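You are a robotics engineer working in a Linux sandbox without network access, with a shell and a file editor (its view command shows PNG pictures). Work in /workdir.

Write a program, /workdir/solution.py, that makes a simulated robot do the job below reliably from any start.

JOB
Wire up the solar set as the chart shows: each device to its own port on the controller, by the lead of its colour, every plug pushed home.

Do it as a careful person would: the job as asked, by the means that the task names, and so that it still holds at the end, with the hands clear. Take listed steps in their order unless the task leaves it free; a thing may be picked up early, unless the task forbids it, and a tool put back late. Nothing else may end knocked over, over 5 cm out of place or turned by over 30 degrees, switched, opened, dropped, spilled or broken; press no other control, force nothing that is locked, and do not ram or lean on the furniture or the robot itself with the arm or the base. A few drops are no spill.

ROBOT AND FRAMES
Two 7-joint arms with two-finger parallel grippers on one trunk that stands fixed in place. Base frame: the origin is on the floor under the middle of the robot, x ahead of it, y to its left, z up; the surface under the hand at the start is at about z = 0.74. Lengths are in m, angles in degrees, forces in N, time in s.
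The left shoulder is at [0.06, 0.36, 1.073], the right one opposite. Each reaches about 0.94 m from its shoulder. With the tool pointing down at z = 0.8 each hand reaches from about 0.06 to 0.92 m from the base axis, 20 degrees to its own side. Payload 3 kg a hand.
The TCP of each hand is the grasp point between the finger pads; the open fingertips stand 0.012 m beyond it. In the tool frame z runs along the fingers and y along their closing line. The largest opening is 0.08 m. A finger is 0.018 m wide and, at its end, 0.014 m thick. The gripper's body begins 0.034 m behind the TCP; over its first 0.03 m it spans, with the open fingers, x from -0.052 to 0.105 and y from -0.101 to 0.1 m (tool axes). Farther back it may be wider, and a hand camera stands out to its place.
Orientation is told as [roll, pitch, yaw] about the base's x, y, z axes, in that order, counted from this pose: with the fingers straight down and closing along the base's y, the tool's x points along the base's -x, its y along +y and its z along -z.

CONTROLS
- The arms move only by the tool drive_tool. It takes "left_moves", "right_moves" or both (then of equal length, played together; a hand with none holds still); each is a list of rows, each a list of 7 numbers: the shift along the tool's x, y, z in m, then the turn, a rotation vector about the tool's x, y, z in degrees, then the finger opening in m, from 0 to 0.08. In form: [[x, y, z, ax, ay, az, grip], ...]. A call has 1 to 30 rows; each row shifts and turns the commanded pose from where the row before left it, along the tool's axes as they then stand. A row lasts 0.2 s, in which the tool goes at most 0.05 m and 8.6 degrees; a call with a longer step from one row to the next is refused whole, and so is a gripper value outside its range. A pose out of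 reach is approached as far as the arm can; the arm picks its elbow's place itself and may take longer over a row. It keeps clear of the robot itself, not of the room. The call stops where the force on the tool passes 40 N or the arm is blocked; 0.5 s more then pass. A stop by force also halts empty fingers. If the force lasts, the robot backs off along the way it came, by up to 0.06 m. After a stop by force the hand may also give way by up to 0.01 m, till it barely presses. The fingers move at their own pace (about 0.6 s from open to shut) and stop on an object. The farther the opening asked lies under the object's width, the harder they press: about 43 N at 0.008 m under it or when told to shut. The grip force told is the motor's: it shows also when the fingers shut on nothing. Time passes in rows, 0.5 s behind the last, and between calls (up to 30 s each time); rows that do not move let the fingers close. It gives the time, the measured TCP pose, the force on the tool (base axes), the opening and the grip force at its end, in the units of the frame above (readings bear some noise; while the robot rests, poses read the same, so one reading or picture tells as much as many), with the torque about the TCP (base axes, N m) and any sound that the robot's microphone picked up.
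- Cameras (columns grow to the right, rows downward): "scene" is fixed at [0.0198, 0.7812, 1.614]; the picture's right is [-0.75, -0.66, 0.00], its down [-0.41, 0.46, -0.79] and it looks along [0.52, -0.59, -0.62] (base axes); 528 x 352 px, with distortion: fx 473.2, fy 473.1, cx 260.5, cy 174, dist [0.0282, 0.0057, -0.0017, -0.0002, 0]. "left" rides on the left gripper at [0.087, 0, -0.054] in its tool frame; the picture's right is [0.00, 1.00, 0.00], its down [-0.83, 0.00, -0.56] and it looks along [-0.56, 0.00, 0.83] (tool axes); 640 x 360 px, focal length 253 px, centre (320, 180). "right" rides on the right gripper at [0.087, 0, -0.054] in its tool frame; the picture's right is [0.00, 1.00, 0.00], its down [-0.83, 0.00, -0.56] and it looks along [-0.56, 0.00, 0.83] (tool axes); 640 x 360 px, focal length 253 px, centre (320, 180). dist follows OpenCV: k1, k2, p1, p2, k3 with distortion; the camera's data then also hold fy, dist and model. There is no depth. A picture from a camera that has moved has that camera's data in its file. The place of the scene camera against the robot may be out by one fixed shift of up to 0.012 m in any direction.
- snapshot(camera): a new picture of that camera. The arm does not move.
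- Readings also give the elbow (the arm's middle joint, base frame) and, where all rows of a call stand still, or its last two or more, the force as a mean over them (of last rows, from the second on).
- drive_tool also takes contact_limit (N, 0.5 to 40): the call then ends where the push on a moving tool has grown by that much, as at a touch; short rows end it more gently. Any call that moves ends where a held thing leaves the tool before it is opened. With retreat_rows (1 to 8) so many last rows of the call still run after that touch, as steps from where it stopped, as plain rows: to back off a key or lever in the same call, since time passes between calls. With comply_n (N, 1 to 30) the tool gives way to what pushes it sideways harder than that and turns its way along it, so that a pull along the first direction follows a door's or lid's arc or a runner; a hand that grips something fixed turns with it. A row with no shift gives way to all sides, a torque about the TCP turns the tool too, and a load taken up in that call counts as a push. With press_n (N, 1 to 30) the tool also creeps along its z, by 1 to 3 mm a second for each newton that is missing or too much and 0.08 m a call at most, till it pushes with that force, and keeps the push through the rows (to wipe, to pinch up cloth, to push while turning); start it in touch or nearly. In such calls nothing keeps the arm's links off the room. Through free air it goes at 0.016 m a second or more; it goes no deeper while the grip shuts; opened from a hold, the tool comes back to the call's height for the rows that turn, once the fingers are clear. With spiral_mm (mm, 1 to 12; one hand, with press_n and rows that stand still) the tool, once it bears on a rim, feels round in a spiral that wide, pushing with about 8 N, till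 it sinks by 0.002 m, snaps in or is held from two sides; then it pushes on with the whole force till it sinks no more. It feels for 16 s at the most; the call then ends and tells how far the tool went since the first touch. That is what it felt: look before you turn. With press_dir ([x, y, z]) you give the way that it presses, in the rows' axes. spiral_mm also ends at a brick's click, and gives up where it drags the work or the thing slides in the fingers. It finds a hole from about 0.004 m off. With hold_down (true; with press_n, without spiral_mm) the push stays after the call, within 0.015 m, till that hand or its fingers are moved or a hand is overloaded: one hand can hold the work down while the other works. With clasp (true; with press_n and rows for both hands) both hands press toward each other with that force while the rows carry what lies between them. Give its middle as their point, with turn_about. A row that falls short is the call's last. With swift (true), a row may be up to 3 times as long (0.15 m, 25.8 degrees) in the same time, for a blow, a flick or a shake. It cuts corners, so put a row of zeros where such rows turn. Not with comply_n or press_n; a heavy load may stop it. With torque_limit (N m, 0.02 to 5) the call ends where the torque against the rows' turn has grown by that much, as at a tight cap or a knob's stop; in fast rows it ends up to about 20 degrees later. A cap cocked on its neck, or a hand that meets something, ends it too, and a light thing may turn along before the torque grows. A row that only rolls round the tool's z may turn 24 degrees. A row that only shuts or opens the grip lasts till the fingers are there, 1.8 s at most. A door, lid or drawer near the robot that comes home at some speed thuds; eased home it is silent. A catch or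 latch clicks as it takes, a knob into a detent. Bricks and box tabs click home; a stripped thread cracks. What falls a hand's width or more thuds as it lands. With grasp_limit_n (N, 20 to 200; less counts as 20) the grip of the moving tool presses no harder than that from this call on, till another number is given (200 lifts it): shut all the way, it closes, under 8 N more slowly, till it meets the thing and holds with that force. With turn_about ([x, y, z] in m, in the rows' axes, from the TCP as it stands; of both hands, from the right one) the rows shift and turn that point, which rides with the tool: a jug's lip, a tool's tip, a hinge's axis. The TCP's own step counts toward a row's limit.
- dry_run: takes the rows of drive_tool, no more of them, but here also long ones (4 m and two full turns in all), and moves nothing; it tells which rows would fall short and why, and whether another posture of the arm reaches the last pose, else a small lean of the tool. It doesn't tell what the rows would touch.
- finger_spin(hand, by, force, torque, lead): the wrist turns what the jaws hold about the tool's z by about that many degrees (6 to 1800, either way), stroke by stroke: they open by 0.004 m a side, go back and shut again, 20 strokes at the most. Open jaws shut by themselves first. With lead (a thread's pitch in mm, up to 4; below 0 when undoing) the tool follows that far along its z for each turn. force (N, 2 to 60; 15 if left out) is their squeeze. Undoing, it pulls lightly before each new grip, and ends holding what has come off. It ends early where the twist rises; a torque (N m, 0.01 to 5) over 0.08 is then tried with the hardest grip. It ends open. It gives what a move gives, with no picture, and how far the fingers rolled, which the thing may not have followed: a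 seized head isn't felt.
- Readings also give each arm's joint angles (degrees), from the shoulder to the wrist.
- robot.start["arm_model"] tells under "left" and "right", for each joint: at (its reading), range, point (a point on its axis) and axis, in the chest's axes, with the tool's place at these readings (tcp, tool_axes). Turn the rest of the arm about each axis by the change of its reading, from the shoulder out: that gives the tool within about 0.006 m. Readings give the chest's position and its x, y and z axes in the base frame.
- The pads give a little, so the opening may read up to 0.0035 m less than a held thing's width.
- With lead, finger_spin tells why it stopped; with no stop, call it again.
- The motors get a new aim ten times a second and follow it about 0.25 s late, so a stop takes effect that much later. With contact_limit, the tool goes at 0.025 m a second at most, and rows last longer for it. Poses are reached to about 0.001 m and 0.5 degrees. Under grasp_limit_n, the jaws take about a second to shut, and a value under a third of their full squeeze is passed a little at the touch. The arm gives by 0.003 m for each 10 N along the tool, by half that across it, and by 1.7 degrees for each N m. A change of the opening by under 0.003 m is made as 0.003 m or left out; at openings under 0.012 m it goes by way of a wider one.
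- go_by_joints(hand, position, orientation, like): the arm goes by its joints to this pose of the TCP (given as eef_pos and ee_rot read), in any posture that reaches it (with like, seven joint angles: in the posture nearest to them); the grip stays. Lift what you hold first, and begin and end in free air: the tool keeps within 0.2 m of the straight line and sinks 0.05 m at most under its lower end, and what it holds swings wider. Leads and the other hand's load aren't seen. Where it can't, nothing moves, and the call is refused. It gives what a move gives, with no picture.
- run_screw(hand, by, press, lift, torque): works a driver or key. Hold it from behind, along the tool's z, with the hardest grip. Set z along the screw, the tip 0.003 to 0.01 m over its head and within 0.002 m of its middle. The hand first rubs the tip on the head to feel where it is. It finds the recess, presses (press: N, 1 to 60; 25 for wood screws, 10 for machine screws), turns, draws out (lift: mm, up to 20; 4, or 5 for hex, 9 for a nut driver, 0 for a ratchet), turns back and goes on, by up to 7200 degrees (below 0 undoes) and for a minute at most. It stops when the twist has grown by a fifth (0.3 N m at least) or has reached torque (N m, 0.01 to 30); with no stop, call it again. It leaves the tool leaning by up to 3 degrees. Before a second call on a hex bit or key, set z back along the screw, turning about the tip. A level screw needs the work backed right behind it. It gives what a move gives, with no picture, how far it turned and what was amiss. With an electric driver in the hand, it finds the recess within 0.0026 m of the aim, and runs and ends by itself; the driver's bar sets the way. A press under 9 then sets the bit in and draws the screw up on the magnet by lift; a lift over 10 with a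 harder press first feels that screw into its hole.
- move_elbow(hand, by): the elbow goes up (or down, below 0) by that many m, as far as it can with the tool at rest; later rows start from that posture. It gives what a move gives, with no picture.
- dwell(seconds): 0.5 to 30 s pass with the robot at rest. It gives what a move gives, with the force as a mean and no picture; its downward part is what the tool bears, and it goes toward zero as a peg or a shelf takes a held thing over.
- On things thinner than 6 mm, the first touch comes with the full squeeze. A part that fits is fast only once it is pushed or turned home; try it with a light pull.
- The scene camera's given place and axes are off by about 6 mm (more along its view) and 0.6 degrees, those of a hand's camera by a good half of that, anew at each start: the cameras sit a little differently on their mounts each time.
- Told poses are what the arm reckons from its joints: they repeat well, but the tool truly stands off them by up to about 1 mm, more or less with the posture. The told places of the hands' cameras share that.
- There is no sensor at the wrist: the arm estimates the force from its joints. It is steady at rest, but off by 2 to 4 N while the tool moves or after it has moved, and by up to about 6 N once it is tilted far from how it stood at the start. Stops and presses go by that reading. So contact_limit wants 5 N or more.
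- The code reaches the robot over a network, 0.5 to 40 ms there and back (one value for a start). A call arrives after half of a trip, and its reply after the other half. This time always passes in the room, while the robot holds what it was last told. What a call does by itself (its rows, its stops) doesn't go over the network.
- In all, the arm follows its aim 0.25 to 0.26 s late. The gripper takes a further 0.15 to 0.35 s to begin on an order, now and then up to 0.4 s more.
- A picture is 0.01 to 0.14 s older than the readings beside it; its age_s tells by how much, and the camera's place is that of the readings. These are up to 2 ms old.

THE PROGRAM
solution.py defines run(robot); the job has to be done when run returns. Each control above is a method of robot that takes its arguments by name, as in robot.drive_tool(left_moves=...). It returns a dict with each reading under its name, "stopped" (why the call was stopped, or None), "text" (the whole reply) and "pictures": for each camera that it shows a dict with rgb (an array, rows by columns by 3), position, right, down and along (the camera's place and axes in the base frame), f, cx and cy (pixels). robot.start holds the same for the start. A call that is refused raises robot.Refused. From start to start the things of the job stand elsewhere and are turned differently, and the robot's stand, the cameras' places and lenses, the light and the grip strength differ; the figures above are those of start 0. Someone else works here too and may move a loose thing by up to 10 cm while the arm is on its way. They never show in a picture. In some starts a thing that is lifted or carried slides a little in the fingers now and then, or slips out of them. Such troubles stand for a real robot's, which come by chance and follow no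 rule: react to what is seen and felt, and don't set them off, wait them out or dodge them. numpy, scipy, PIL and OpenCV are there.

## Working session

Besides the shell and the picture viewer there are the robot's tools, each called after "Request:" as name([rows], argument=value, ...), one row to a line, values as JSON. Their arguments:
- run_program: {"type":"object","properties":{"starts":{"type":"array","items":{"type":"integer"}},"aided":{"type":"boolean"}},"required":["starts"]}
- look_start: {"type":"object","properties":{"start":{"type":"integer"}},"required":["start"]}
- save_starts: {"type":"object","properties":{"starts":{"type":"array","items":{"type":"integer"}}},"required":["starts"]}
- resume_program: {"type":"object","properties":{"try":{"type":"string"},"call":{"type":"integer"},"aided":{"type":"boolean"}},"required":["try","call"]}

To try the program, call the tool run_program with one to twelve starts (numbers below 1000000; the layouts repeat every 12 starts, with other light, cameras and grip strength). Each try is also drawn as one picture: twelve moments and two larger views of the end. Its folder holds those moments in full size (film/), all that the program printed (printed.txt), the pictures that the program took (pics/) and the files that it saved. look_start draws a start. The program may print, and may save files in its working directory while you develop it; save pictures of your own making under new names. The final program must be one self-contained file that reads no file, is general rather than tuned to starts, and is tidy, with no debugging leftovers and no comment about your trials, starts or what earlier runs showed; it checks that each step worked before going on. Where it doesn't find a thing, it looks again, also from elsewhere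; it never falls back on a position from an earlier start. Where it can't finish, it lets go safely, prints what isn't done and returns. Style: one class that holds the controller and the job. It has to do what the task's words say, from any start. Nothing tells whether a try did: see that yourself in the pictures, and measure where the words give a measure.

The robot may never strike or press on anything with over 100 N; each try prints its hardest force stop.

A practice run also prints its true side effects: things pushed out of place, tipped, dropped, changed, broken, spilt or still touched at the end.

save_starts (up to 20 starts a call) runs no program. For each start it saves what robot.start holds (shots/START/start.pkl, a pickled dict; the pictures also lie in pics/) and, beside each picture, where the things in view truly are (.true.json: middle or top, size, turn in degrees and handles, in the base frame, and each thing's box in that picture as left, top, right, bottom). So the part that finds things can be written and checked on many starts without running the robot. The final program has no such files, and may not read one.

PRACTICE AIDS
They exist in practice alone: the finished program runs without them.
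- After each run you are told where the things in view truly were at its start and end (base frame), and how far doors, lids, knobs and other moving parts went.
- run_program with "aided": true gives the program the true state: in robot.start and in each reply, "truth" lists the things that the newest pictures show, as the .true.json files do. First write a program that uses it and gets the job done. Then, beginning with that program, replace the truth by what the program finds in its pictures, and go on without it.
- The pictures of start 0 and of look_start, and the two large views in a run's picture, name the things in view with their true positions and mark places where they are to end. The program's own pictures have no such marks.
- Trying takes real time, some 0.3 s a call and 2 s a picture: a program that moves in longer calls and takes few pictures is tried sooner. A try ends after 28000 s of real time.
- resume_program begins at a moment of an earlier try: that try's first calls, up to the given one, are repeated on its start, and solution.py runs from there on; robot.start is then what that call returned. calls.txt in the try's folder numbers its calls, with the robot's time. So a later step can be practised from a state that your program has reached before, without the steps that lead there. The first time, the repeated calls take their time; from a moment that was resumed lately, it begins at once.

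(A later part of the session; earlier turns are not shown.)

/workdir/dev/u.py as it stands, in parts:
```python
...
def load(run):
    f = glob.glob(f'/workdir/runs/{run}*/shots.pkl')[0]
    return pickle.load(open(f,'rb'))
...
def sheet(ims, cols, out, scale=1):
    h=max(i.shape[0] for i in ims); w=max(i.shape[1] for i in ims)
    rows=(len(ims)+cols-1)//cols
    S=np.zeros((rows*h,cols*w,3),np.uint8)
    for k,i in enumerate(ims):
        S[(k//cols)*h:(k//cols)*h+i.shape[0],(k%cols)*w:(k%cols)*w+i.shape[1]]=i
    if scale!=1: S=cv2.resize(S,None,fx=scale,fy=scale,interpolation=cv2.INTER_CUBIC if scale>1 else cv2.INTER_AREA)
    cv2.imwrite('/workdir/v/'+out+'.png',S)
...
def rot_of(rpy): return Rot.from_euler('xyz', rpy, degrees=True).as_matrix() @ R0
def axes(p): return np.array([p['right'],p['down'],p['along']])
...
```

View /workdir/v/a.png

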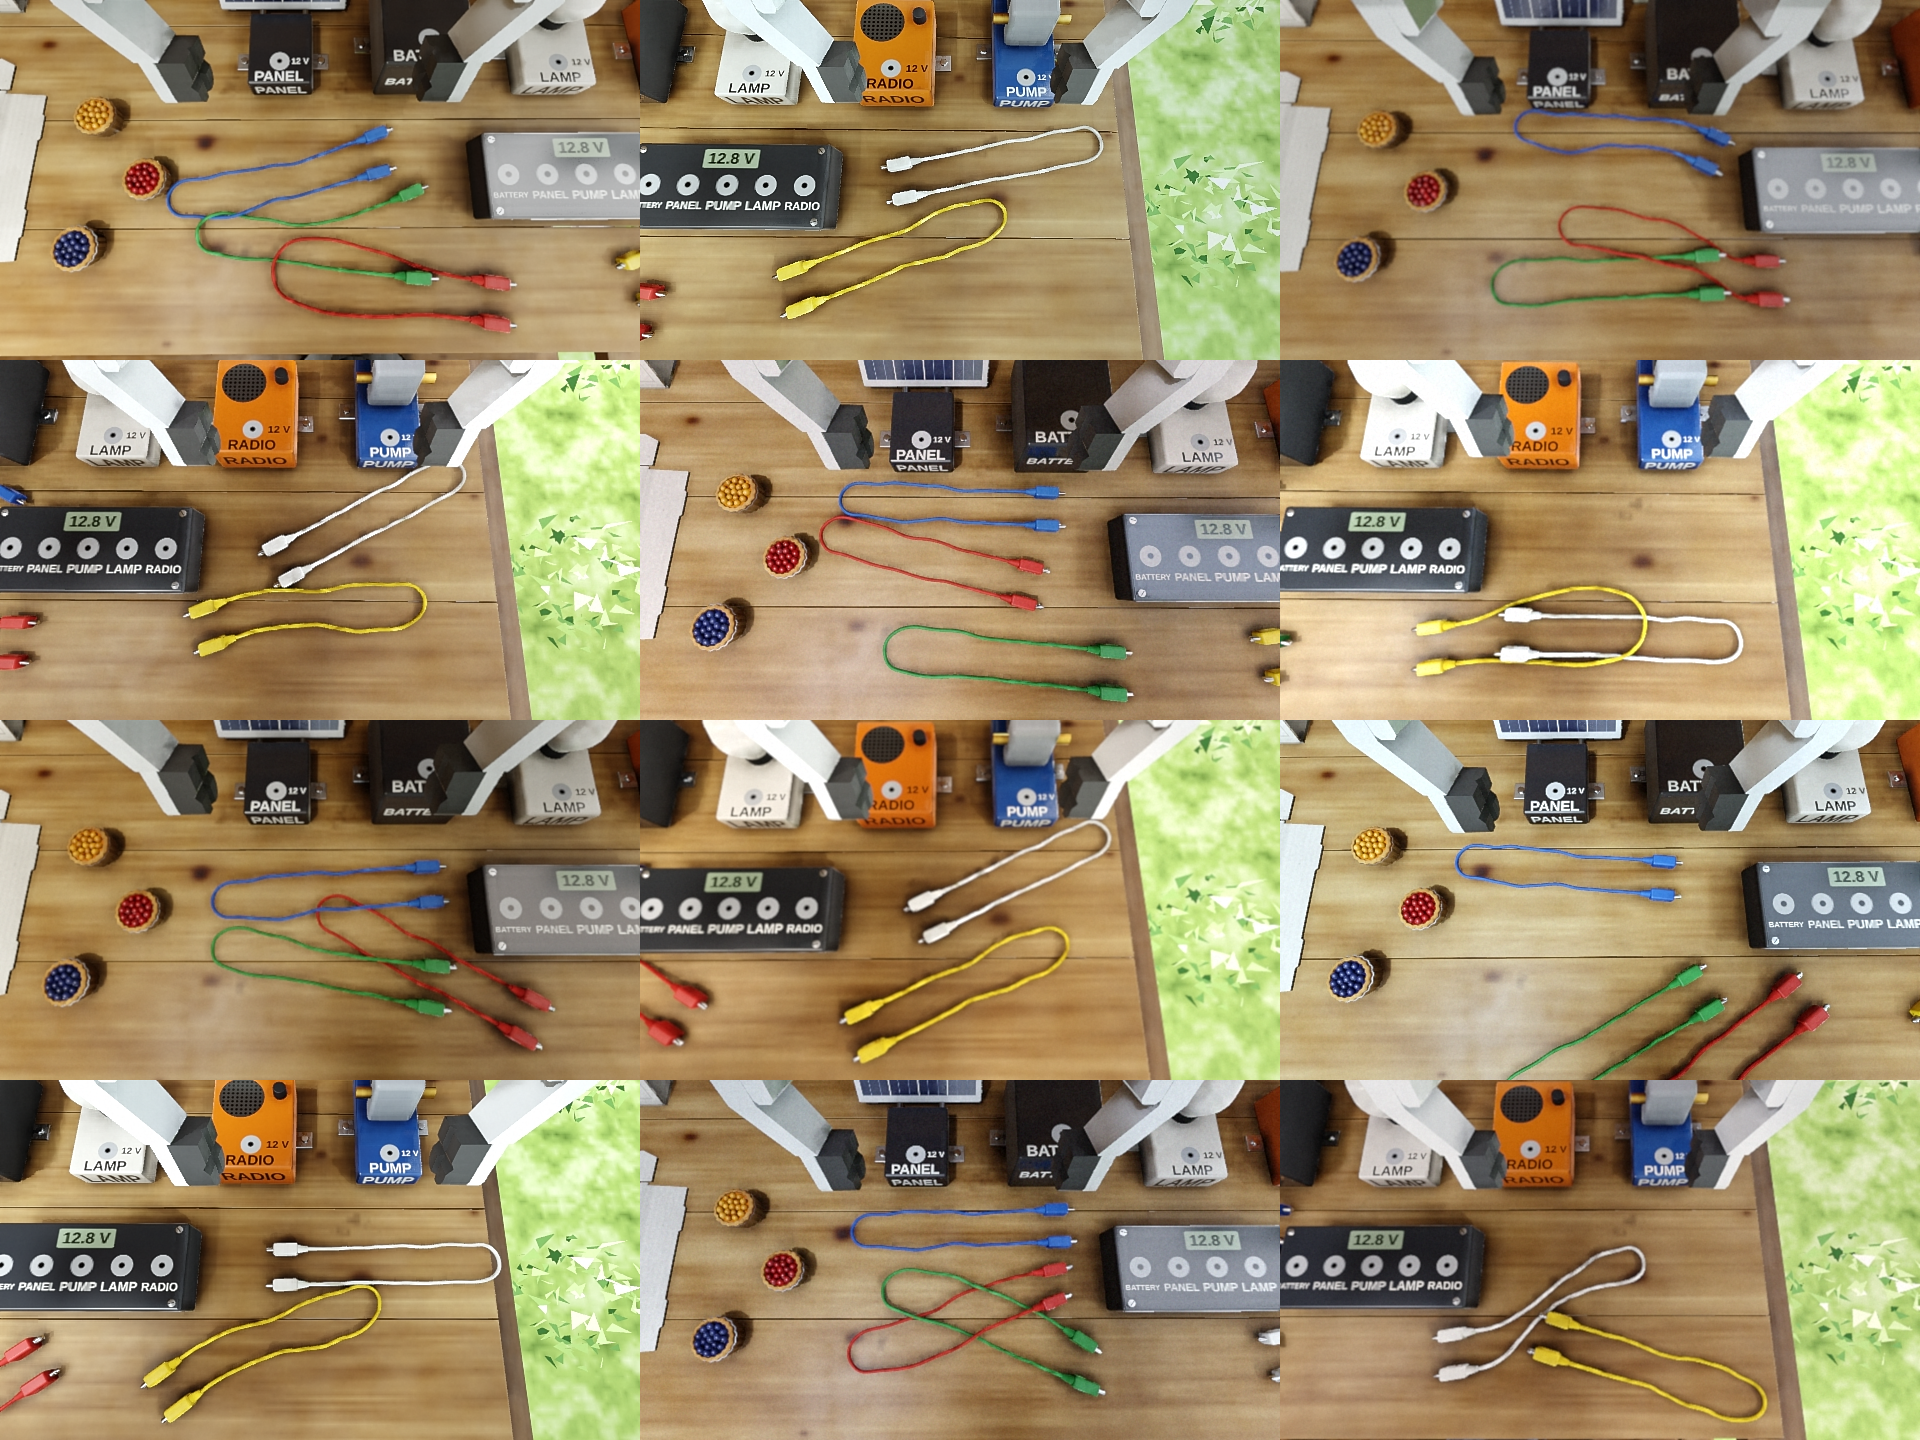

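```bash
mkdir -p /workdir/src; cd /workdir/src; cat > a_head.py <<'EOF'
"""Wires up the solar set: five leads, each from its device to that device's port on the controller."""
import itertools
from types import SimpleNamespace as Record

import cv2
import numpy as np
from scipy import ndimage
from scipy.optimize import least_squares
from scipy.spatial.transform import Rotation

# The chart, row by row. The controller's ports bear the same names from left to right.
CHART = {'red': 'battery', 'yellow': 'panel', 'blue': 'pump', 'white': 'lamp', 'green': 'radio'}
COLOURS = tuple(CHART)
ORDER = ('white', 'blue', 'green', 'yellow', 'red')
HANDS = ('left', 'right')
SIDE = {'left': 1, 'right': -1}
UP = np.array([0.0, 0.0, 1.0])

# The set. Boxes are (x0, x1, y0, y1, z1) from a device's socket, with the lead colours found on them.
PORT_PITCH, PORT_HEIGHT = 0.044, 0.0365
CONTROLLER = (-0.048, 0.048, -0.111, 0.111, 0.0)
DEVICES = {
    'panel': [((-0.028, 0.068, -0.038, 0.038, 0.0), 'white'), ((0.085, 0.2, -0.09, 0.09, 0.18), 'white blue')],
    'battery': [((-0.028, 0.118, -0.049, 0.049, 0.0), 'white'), ((0.08, 0.118, -0.04, 0.04, 0.02), 'white red')],
    'lamp': [((-0.028, 0.098, -0.043, 0.043, 0.0), 'white'), ((0.035, 0.09, -0.027, 0.027, 0.075), 'white')],
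    'radio': [((-0.028, 0.098, -0.05, 0.05, 0.0), 'white yellow'), ((0.06, 0.09, -0.045, -0.02, 0.015), 'white')],
    'pump': [((-0.028, 0.118, -0.041, 0.041, 0.0), 'white blue'), ((0.04, 0.13, -0.05, 0.05, 0.055), 'white blue yellow')]}
BENCH = (-0.2, 0.135, -0.48, 0.465)     # the free table top around the controller: x0, x1, y0, y1
SURROUNDINGS = [(0.28, 0.6, -0.6, 0.9, 0.4), (-0.4, 0.6, -0.8, -0.52, 0.25), (-0.2, 0.3, 0.465, 0.9, 0.028)]
WOOD = np.array([174.0, 140.0, 92.0])

# A plug, from the middle of its body; its first axis points to the pin.
HALF_WIDTH, HALF_LENGTH, PIN_TIP, TAIL, CABLE_RADIUS = 0.007, 0.015, 0.024, 0.028, 0.002
PLUG_BODY = np.array(list(itertools.product((-HALF_LENGTH, HALF_LENGTH), *[(-HALF_WIDTH, HALF_WIDTH)] * 2)))
PLUG_TAIL = np.array(list(itertools.product((-TAIL, -0.01), *[(-0.003, 0.003)] * 2)))

# The hand in its tool frame, as boxes (x0, x1, y0, y1, z0, z1); a finger's y counts from its pad.
CAMERA = np.array([0.087, 0.0, -0.054])
GAZE = np.array([-0.563, 0.0, 0.826])
FINGER = np.array([(-0.009, 0.009, 0.0, 0.014, -0.006, 0.012), (-0.01, 0.01, 0.0, 0.02, -0.02, -0.006),
                   (-0.0105, 0.0105, 0.0, 0.027, -0.036, -0.02)])
PALM = np.array([(-0.019, 0.019, -0.092, 0.092, -0.05, -0.034), (-0.026, 0.026, -0.102, 0.102, -0.075, -0.045),
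                 (-0.033, 0.033, -0.102, 0.102, -0.125, -0.07), (-0.054, -0.03, -0.016, 0.016, -0.085, -0.044),
                 (0.073, 0.093, -0.014, 0.014, -0.08, -0.046), (0.09, 0.101, -0.014, 0.014, -0.08, -0.056),
                 (0.1, 0.11, -0.014, 0.014, -0.08, -0.064), (0.02, 0.1, -0.014, 0.014, -0.1, -0.065),
                 (-0.055, 0.055, -0.055, 0.055, -0.28, -0.125)])


# ---------------------------------------------------------------------------------------------- geometry

def unit(vector):
    return np.asarray(vector, float) / np.linalg.norm(vector, axis=-1, keepdims=True)


def bearing(vector):
    return float(np.degrees(np.arctan2(vector[1], vector[0])))


def heading(degrees):
    return np.array([np.cos(np.radians(degrees)), np.sin(np.radians(degrees)), 0.0])


def wrapped(degrees, middle=0.0):
    return (degrees - middle + 180.0) % 360.0 - 180.0 + middle


def attitude(yaw, tilt):
    """Tool axes as columns. A positive tilt leans the fingers toward the yaw's heading, camera low."""
    cy, sy, ct, st = np.cos(np.radians(yaw)), np.sin(np.radians(yaw)), np.cos(np.radians(tilt)), np.sin(np.radians(tilt))
    return np.array([[-cy * ct, -sy, cy * st], [-sy * ct, cy, sy * st], [-st, 0.0, -ct]])


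def plug_axes(axis, side=None):
    """A plug's axes as columns; unless told otherwise it rests on a face."""
    if side is None:
        side = np.cross(UP, axis) if abs(axis[2]) < 0.99 else (0.0, 1.0, 0.0)
    top = unit(np.cross(axis, side))
    return np.column_stack([axis, np.cross(top, axis), top])


def corners(box):
    return np.array(list(itertools.product(box[0:2], box[2:4], box[4:6])))


def box_distance(points, boxes):
    """Signed distance from each point to the nearest of the boxes."""
    out = np.maximum(boxes[:, 0::2] - points[..., None, :], points[..., None, :] - boxes[:, 1::2])
    return (np.linalg.norm(np.maximum(out, 0.0), axis=-1) + np.minimum(out.max(-1), 0.0)).min(-1)


def finger_boxes(inner, outer):
    """The room both fingers take while the opening goes from inner to outer."""
    one = FINGER + np.array([0, 0, inner / 2, outer / 2, 0, 0])
    return np.vstack([one, one[:, [0, 1, 3, 2, 4, 5]] * [1, 1, -1, -1, 1, 1]])


def edge_points(boxes, spacing=0.012):
    """Points along the edges of boxes."""
    points = []
    for box in boxes:
        for k in range(3):
            spans = [box[0:2], box[2:4], box[4:6]]
            spans[k] = np.linspace(*spans[k], int(np.ptp(spans[k]) / spacing) + 2)
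            points += itertools.product(*spans)
    return np.unique(np.array(points), axis=0)


# ---------------------------------------------------------------------------------------------- pictures

def project(view, points):
    local = (np.asarray(points) - view.position) @ view.axes.T
    return view.centre + view.f * local[..., :2] / np.maximum(local[..., 2:], 0.01)


def rays(view, pixels):
    flat = (np.asarray(pixels) - view.centre) / view.f
    return unit(np.concatenate([flat, np.ones_like(flat[..., :1])], -1) @ view.axes)


def sample(view, image, points, outside=0.0):
    """The values of one of the view's images where a grid of points appears."""
    pixels = project(view, points).astype(np.float32)
    return cv2.remap(image, pixels[..., 0], pixels[..., 1], cv2.INTER_LINEAR, borderValue=(outside,) * 4)


def level_grid(x0, x1, y0, y1, z, step):
    return np.stack(np.broadcast_arrays(np.arange(x0, x1, step)[:, None], np.arange(y0, y1, step), z), -1)


def remount(view, mount):
    """Moves a view's camera from its told place by the error of its mount (shift and turn, camera axes)."""
    view.position = view.told_position + mount[:3] @ view.told_axes
    view.axes = Rotation.from_rotvec(mount[3:]).as_matrix() @ view.told_axes
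    return view


def paint(view, image, points, value, rim=2):
    """Fills the outline of a convex solid in one of the view's images."""
    if ((points - view.position) @ view.axes[2]).max() > 0.02:
        hull = cv2.convexHull(np.round(project(view, points)).astype(np.int32))
        cv2.fillConvexPoly(image, hull, value)
        cv2.polylines(image, [hull], True, value, 2 * rim)


def outline_distance(view, points, pixels):
    """How many pixels each pixel lies outside the outline of a convex solid."""
    seen = project(view, points)
    hull = seen[cv2.convexHull(seen.astype(np.float32), returnPoints=False)[:, 0]]
    edges = np.roll(hull, -1, 0) - hull
    normals = unit(np.column_stack([edges[:, 1], -edges[:, 0]]))
    return (pixels @ normals.T - (hull * normals).sum(1)).max(1)


def colour_shares(rgb):
    """For each lead colour, how much each pixel of a white-balanced picture is of it, from 0 to 1."""
    r, g, b = cv2.split(rgb)
    least, most = cv2.min(cv2.min(r, g), b), cv2.max(cv2.max(r, g), b)

    def ramp(value, low, high):
        return np.clip((value - low) / (high - low), 0.0, 1.0).astype(np.float32)

    return {'red': ramp((r - g - 1.2 * np.abs(g - b)) / (r + 30), 0.08, 0.34),
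            'yellow': ramp((g - b - 1.4 * np.abs(r - g)) / (g + 30), 0.12, 0.3),
            'blue': ramp(np.minimum(b - r, 2 * (b - g)) / (b + 30), 0.1, 0.36),
            'white': ramp(least / (most + 1), 0.72, 0.86) * ramp(least, 125, 175),
            'green': ramp(np.minimum(g - r, 1.4 * (g - b)) / (g + 30), 0.04, 0.26)}


def ring_score(grey):
    """How much a top view at 1 mm a pixel looks like a socket's ring and hole around each pixel."""
    grey = cv2.GaussianBlur(grey, (0, 0), 0.8)
    slope = (cv2.Sobel(grey, -1, 1, 0) + 1j * cv2.Sobel(grey, -1, 0, 1)) / 8
    slope /= np.sqrt(np.abs(slope) ** 2 + 2.25)
    offset = np.arange(-15, 16) + 1j * np.arange(-15, 16)[:, None]
    score = 1.0
    for radius, fold in ((12.0, 2), (3.5, 1)):
        band = np.exp(-0.5 * ((np.abs(offset) - radius) / 0.8) ** 2)
        kernel, field = band / band.sum() * np.exp(1j * fold * np.angle(offset)), slope ** fold
        score = score * np.clip(cv2.filter2D(field.real.astype(np.float32), -1, kernel.real)
                                + cv2.filter2D(field.imag.astype(np.float32), -1, kernel.imag), 0, 1)
    return np.sqrt(score)


def ring_map(view, grid):
    grey = view.rgb.min(2)
    return ring_score(sample(view, grey, grid)) * sample(view, np.ones_like(grey), grid)


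def find_rings(view, centre):
    """The pixels at which a view shows sockets, on low tops and on tall ones."""
    found = []
    for height in (-0.004, 0.029):
        grid = level_grid(centre[0] - 0.06, centre[0] + 0.22, centre[1] - 0.45, centre[1] + 0.45, centre[2] + height, 0.001)
        score = ring_map(view, grid)
        peaks = (score == cv2.dilate(score, np.ones((15, 15)))) & (score > 0.7)
        for i, j in np.argwhere(peaks[1:-1, 1:-1]) + 1:
            shift = [(a - c) / (2 * a - 4 * b + 2 * c - 1e-9) for a, b, c in (score[i - 1:i + 2, j], score[i, j - 1:j + 2])]
            found.append((score[i, j], project(view, grid[i, j] + 0.001 * np.array(shift + [0]))))
    rings = []
    for _, pixel in sorted(found, key=lambda peak: -peak[0]):
        if all(np.linalg.norm(pixel - other) > 5 for other in rings):
            rings.append(pixel)
    return rings


def adjust_bundle(views, centre):
    """The sockets seen in several views, and with them the mount error of each hand's camera."""
    sights = [(k, pixel) for k, view in enumerate(views) for pixel in view.rings]
    owner, pixels = np.array([k for k, _ in sights]), np.array([pixel for _, pixel in sights])
    origins = np.array([views[k].position for k in owner])
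    ways = np.array([rays(views[k], pixel) for k, pixel in sights])
    heights = centre[2] + np.arange(-0.022, 0.048, 0.002)
    hits = origins + ways * ((heights[:, None] - origins[:, 2]) / ways[:, 2])[..., None]
    near = np.exp(-0.5 * (np.linalg.norm(hits[:, :, None] - hits[:, None], axis=-1) / 0.007) ** 2)
    label, points = np.full(len(sights), -1), []
    while len(points) < 2 * len(CHART):
        free = label < 0
        support = (near * free).sum(2) * free
        level, seed = np.unravel_index(support.argmax(), support.shape)
        if support[level, seed] < 2.2:
            break
        members = free & (near[level, seed] > 0.03)
        label[members] = len(points)
        points.append(hits[level, members].mean(0))

    def misfit(x):
        errors = [x[:12] / np.tile([0.004] * 3 + [0.006] * 3, 2)]
        for k, view in enumerate(views):
            remount(view, x[:12].reshape(2, 6)[HANDS.index(view.hand)])
            used = (owner == k) & (label >= 0)
            errors.append(2 * (project(view, x[12:].reshape(-1, 3)[label[used]]) - pixels[used]).ravel())
        return np.concatenate(errors)

    x = least_squares(misfit, np.r_[np.zeros(12), np.ravel(points)], loss='soft_l1', x_scale=0.003).x
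    return dict(zip(HANDS, x[:12].reshape(2, 6))), x[12:].reshape(-1, 3)


def known(view, colour, height):
    """Where a view would show something of this colour at this height, and nothing else of it."""
    return (view.cover < height) & ~view.lookalike[colour]


def fit_plug(views, colour, centre, axes, slack):
    """Moves a plug until its outline fits the views. slack: how far it may shift along and turn about its axes."""
    slack = np.asarray(slack, float)
    plug = Record(colour=colour, centre=centre, axes=axes, fill=0.0, spill=1.0, tail=0.0, views=0)

    def placed(x):
        turned = axes @ Rotation.from_rotvec(x[3:6] * slack[3:]).as_matrix()
        return centre + axes @ (x[:3] * slack[:3]), turned

    def distances(view, pixels, middle, turned):
        return [outline_distance(view, middle + part @ turned.T, pixels) for part in (PLUG_BODY, PLUG_TAIL)]

    def misfit(x):
        errors, pose = [x], placed(x)
        for view, pixels, shares, _ in patches:
            outside = np.minimum(*distances(view, pixels, *pose)) - 0.6 * x[6]
            errors.append(0.5 - 0.5 * np.tanh(outside / 1.3) - shares)
        return np.concatenate(errors)

    x = np.zeros(7)
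    for _ in range(2):
        patches, (middle, turned) = [], placed(x)
        for view in views:
            scale = view.f / max((middle - view.position) @ view.axes[2], 0.05)
            reach = np.arange(-int(0.045 * scale), int(0.045 * scale) + 1)
            pixels = np.stack(np.meshgrid(reach, reach), -1).reshape(-1, 2) + np.round(project(view, middle)).astype(int)
            body, tail = distances(view, pixels, middle, turned)
            use = ((pixels >= 0) & (pixels < view.rgb.shape[1::-1])).all(1)
            use[use] = known(view, colour, middle[2])[pixels[use, 1], pixels[use, 0]]
            if (body < 0).any() and use[body < 0].mean() > 0.6:
                use &= (body < 0.007 * scale) | (tail < 0)
                patches.append((view, pixels[use], view.shares[colour][pixels[use, 1], pixels[use, 0]], scale))
        if not patches:
            return plug
        x = least_squares(misfit, x, diff_step=None, x_scale=1.0, max_nfev=15, ftol=1e-3).x
    plug.centre, plug.axes = placed(x)
    marks = []
    for view, pixels, shares, scale in patches:
        body, tail = distances(view, pixels, plug.centre, plug.axes)
        zones = (body < -0.001 * scale, (body > 0.002 * scale) & (tail > 0.002 * scale), (tail < 0) & (body > 0.002 * scale))
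        marks.append([(shares[zone].sum() + 0.5) / (zone.sum() + 1) for zone in zones])
    plug.fill, plug.spill, plug.tail = np.mean(marks, 0)
    plug.views = len(patches)
    return plug


def agreed_share(views, colour, grid):
    """The least share of a colour that the views show on a level grid, and how many of them see each point."""
    least, count = np.ones(grid.shape[:2], np.float32), np.zeros(grid.shape[:2], int)
    for view in views:
        seen = sample(view, known(view, colour, grid[0, 0, 2]).astype(np.float32), grid) > 0.5
        least = np.where(seen, np.minimum(least, sample(view, view.shares[colour], grid)), least)
        count += seen
    return least * (count > 0), count


def find_plugs(views, colour, area, heights):
    """The loose plugs of a colour over an area, the clearest first."""
    step, seeds = 0.002, []
    disc = cv2.getStructuringElement(cv2.MORPH_ELLIPSE, (7, 7)).astype(np.float32)
    for level, height in enumerate(heights):
        grid = level_grid(*area, height, step)
        share, count = agreed_share(views, colour, grid)
        core = cv2.filter2D(share * (count > (level > 0)), -1, disc / disc.sum())
        blobs, number = ndimage.label(core > 0.62)
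        for k in range(1, number + 1):
            blob = blobs == k
            peak = np.unravel_index((cv2.GaussianBlur(core * blob, (0, 0), 3.0) * blob).argmax(), blob.shape)
            seeds.append((core[blob].sum() * 0.8 ** level, grid[peak]))
    plugs, tried = [], []
    for _, seed in sorted(seeds, key=lambda entry: -entry[0]):
        if len(tried) >= 6 or any(np.linalg.norm((seed - other) * [1, 1, 0.4]) < 0.014 for other in tried):
            continue
        tried.append(seed)
        ways = np.array([heading(angle) for angle in range(0, 360, 10)])
        spokes = agreed_share(views, colour, seed + ways[:, None] * np.arange(0.008, 0.03, 0.002)[:, None])[0].mean(1)
        axis = ways[(spokes + np.roll(spokes, 18) + 0.5 * np.roll(spokes, 1) + 0.5 * np.roll(spokes, -1)).argmax()]
        fits = [fit_plug(views, colour, seed, plug_axes(sign * axis), (0.01, 0.01, 0.003, 0.02, 0.1, 0.5)) for sign in (1, -1)]
        plug = max(fits, key=lambda fit: fit.fill - fit.spill + 0.5 * fit.tail)
        if plug.fill > 0.7 and plug.spill < 0.35 and all(np.linalg.norm(plug.centre - other.centre) > 0.012 for other in plugs):
            plugs.append(plug)
    return sorted(plugs, key=lambda fit: fit.spill - fit.fill - 0.5 * fit.tail)
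EOF
cat > /workdir/dev/p1.py <<'EOF'
import sys; sys.path.insert(0,'/workdir/src')
from a_head import *
from u import load, sheet, rot_of
import pickle,time
np.set_printoptions(precision=4, suppress=True, linewidth=200)
RUNS=['006_start20','007_start12','007_start13','007_start14','007_start18','007_start22','007_start23']
cal=pickle.load(open('cal.pkl','rb'))
def mk(p,mount,X,gain):
    h=p['cam'];v=Record(hand=h,rgb=p['rgb'].astype(np.float32),told_position=np.array(p['position']),told_axes=np.array([p['right'],p['down'],p['along']]),f=p['f'],centre=np.array([p['cx'],p['cy']]))
    remount(v,mount[h]);C=X[:5].mean(0);table=C[2]-PORT_HEIGHT
    v.cover=np.full((360,640),9,np.float32)
    paint(v,v.cover,corners(np.r_[np.array(BENCH)+C[[0,0,1,1]],table,table]),0.0)
    sol=[(C,CONTROLLER,'white')]+[(X[5+k],b,c) for k,n in enumerate(DEVICES) for b,c in DEVICES[n]]
    sol=[(np.r_[np.array(b[:4])+o[[0,0,1,1]],table,o[2]+b[4]],c) for o,b,c in sol]
    lk={c:np.zeros((360,640),np.uint8) for c in COLOURS}
    for b,cs in sorted(sol,key=lambda s:s[0][5]):
        paint(v,v.cover,corners(b),b[5])
        for c in cs.split():paint(v,lk[c],corners(b),1)
    v.lookalike={c:m>0 for c,m in lk.items()}
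    P=np.array(p['read'][h+'_eef_pos']);R=rot_of(p['read'][h+'_ee_rot']);g=p['read'][h+'_opening']
    fb=finger_boxes(g,g)
    for s in (fb[:3],fb[3:]):
        pts=np.vstack([corners(b) for b in s]+[corners(s[2])-[0,0,0.015]]);paint(v,v.cover,P+pts@R.T,9.0,3)
    if h not in gain:
        g_=WOOD/np.median(v.rgb[v.cover==0],0);gain[h]=g_/g_[1]
    rgb=v.rgb*gain[h];rgb*=WOOD[1]/np.median(rgb[v.cover==0][:,1])
    v.shares=colour_shares(rgb.astype(np.float32));v.truth=p['truth']
    return v
def show(v):
    o=v.rgb*0.35
    for c,col in dict(red=(255,0,0),yellow=(255,255,0),blue=(0,80,255),white=(255,255,255),green=(0,255,0)).items():
        a=(v.shares[c]*known(v,c,0.79))[...,None];o=o*(1-a)+a*np.array(col)
    o[v.cover>0.745]+=[0,0,30]
    return np.ascontiguousarray(np.clip(o,0,255).astype(np.uint8)[::-1,::-1,::-1])
if __name__=='__main__':
  ims=[]
  for r in RUNS:
    S=load(r);m,X=cal[r];gain={};V=[mk(p,m,X,gain) for p in S[:4]];C=X[:5].mean(0);t=time.time()
    T={(t_['name'],tuple(t_['centre'])) for v in V for t_ in v.truth if 'plug' in t_['name']}
    print(r)
    for c in COLOURS:
        for p in find_plugs(V,c,np.array(BENCH)+C[[0,0,1,1]],[0.747,0.759,0.771,0.784]):
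            e=min((p.centre-np.array(x) for n,x in T if n==c+' plug'),key=np.linalg.norm)
            print(f'  {c:6}',(e*1000).round(1),f'dir {bearing(p.axes[:,0]):.0f} pitch {np.degrees(p.axes[2,0]):.0f} fill {p.fill:.2f} spill {p.spill:.2f} tail {p.tail:.2f} n {p.views}') if np.abs(e).max()>0.0015 or p.fill<0.9 or p.tail<0.8 or np.sign(p.axes[1,0])==np.sign(p.centre[1]-C[1]) else print('  ok',end='')
    print(' t',time.time()-t)
    if r[-2:] in('12','13','18'):ims+=[show(v) for v in V]
  sheet(ims,3,'a')
EOF
cd /workdir/dev; python3 p1.py
```

```text
006_start20
  ok  red    [-0.4 -0.2  0.7] dir -97 pitch -3 fill 0.97 spill 0.00 tail 0.79 n 4
  yellow [ 0.2 -1.8  1.3] dir 111 pitch 2 fill 0.94 spill 0.00 tail 0.95 n 3
  yellow [ 0.5 -1.4  1.5] dir 111 pitch 2 fill 0.90 spill 0.00 tail 0.80 n 3
  blue   [ 0.2 -1.4  0.6] dir -70 pitch 1 fill 0.91 spill 0.00 tail 0.75 n 3
  blue   [-0.  -0.9  0.4] dir -75 pitch 1 fill 0.90 spill 0.00 tail 0.75 n 3
  white  [-0.9 -0.   2.2] dir 103 pitch 2 fill 0.94 spill 0.01 tail 0.82 n 3
  white  [-1.1 -0.5  2.1] dir 103 pitch 1 fill 0.94 spill 0.01 tail 0.79 n 3
  ok  ok t 2.400545597076416
007_start12
  ok  ok  yellow [ 1.5 -0.6  2.8] dir 110 pitch 4 fill 0.98 spill 0.00 tail 0.98 n 3
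  yellow [ 1.4 -0.3  3. ] dir 109 pitch 6 fill 0.97 spill 0.00 tail 0.96 n 3
  blue   [0.7 0.1 1.1] dir -117 pitch 1 fill 0.89 spill 0.00 tail 0.73 n 3
  blue   [0.  0.3 0.9] dir -117 pitch 2 fill 0.89 spill 0.00 tail 0.64 n 4
  white  [1.2 0.8 2.6] dir 119 pitch -3 fill 0.93 spill 0.01 tail 0.84 n 3
  white  [0.2 1.2 2.9] dir 118 pitch -2 fill 0.93 spill 0.01 tail 0.82 n 3
  ok  ok t 2.458251714706421
007_start13
  ok  red    [0.5 0.9 0.7] dir -105 pitch 3 fill 0.93 spill 0.00 tail 0.79 n 3
  ok  ok  blue   [0.  0.2 0.3] dir -93 pitch 1 fill 0.87 spill 0.00 tail 0.72 n 3
  blue   [-0.2  0.4  0.6] dir -94 pitch 2 fill 0.87 spill 0.00 tail 0.71 n 3
  ok  white  [0.6 1.1 1.9] dir 88 pitch 1 fill 0.90 spill 0.02 tail 0.81 n 3
  ok  ok t 2.2097327709198
007_start14
  ok  ok  yellow [ 2.  -0.8  3.7] dir 113 pitch 5 fill 0.98 spill 0.01 tail 0.95 n 3
  yellow [ 1.5 -0.6  1.9] dir 113 pitch 4 fill 0.96 spill 0.00 tail 0.96 n 3
  blue   [-0.  -0.4  0.3] dir -88 pitch 1 fill 0.93 spill 0.00 tail 0.79 n 3
  blue   [-0.3 -0.4  0.9] dir -86 pitch 2 fill 0.93 spill 0.00 tail 0.79 n 3
  white  [-0.1  1.5  3.8] dir 116 pitch 1 fill 0.94 spill 0.02 tail 0.90 n 3
  white  [-0.3  0.9  3.6] dir 117 pitch 0 fill 0.95 spill 0.01 tail 0.86 n 3
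  ok  ok t 4.017006158828735
007_start18
  ok  red    [-0.9 -1.5 -0.6] dir -54 pitch 1 fill 0.96 spill 0.00 tail 0.91 n 4
  yellow [-1.6 -2.   0.4] dir 127 pitch 3 fill 0.98 spill 0.00 tail 0.95 n 3
  yellow [-1.8 -1.5  0.5] dir 126 pitch 6 fill 0.96 spill 0.00 tail 0.96 n 3
  blue   [-0.6 -1.   0.4] dir -96 pitch -1 fill 0.89 spill 0.00 tail 0.70 n 3
  blue   [-1.  -1.1  0.5] dir -96 pitch -0 fill 0.90 spill 0.00 tail 0.67 n 3
  white  [-1.8 -1.2  1.6] dir 93 pitch 3 fill 0.93 spill 0.01 tail 0.82 n 3
  white  [-2.1 -1.1  1.7] dir 93 pitch 3 fill 0.92 spill 0.01 tail 0.76 n 3
  ok  green  [ 0.  -1.7  0.1] dir -61 pitch 2 fill 0.93 spill 0.00 tail 0.84 n 3
 t 2.173572301864624
007_start22
  ok  ok  yellow [-1.5 -2.3  0.2] dir 73 pitch -0 fill 0.97 spill 0.00 tail 0.95 n 3
  yellow [-1.5 -2.6 -0.1] dir 73 pitch 0 fill 0.97 spill 0.00 tail 0.93 n 3
  ok  ok  ok  ok  ok  ok t 2.4513726234436035
007_start23
  ok  ok  ok  ok  blue   [ 0.2 -0.3  0.3] dir -90 pitch 2 fill 0.91 spill 0.00 tail 0.78 n 3
  blue   [-0.1 -0.3  0.9] dir -91 pitch 4 fill 0.90 spill 0.00 tail 0.75 n 3
  ok  white  [0.3 0.9 1.6] dir 82 pitch 2 fill 0.93 spill 0.02 tail 0.81 n 3
  green  [ 0.2 -0.8  1.6] dir -68 pitch 3 fill 0.92 spill 0.00 tail 0.79 n 4
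  green  [0.7 0.  2.2] dir -68 pitch 5 fill 0.93 spill 0.00 tail 0.75 n 4
 t 2.3743624687194824
```

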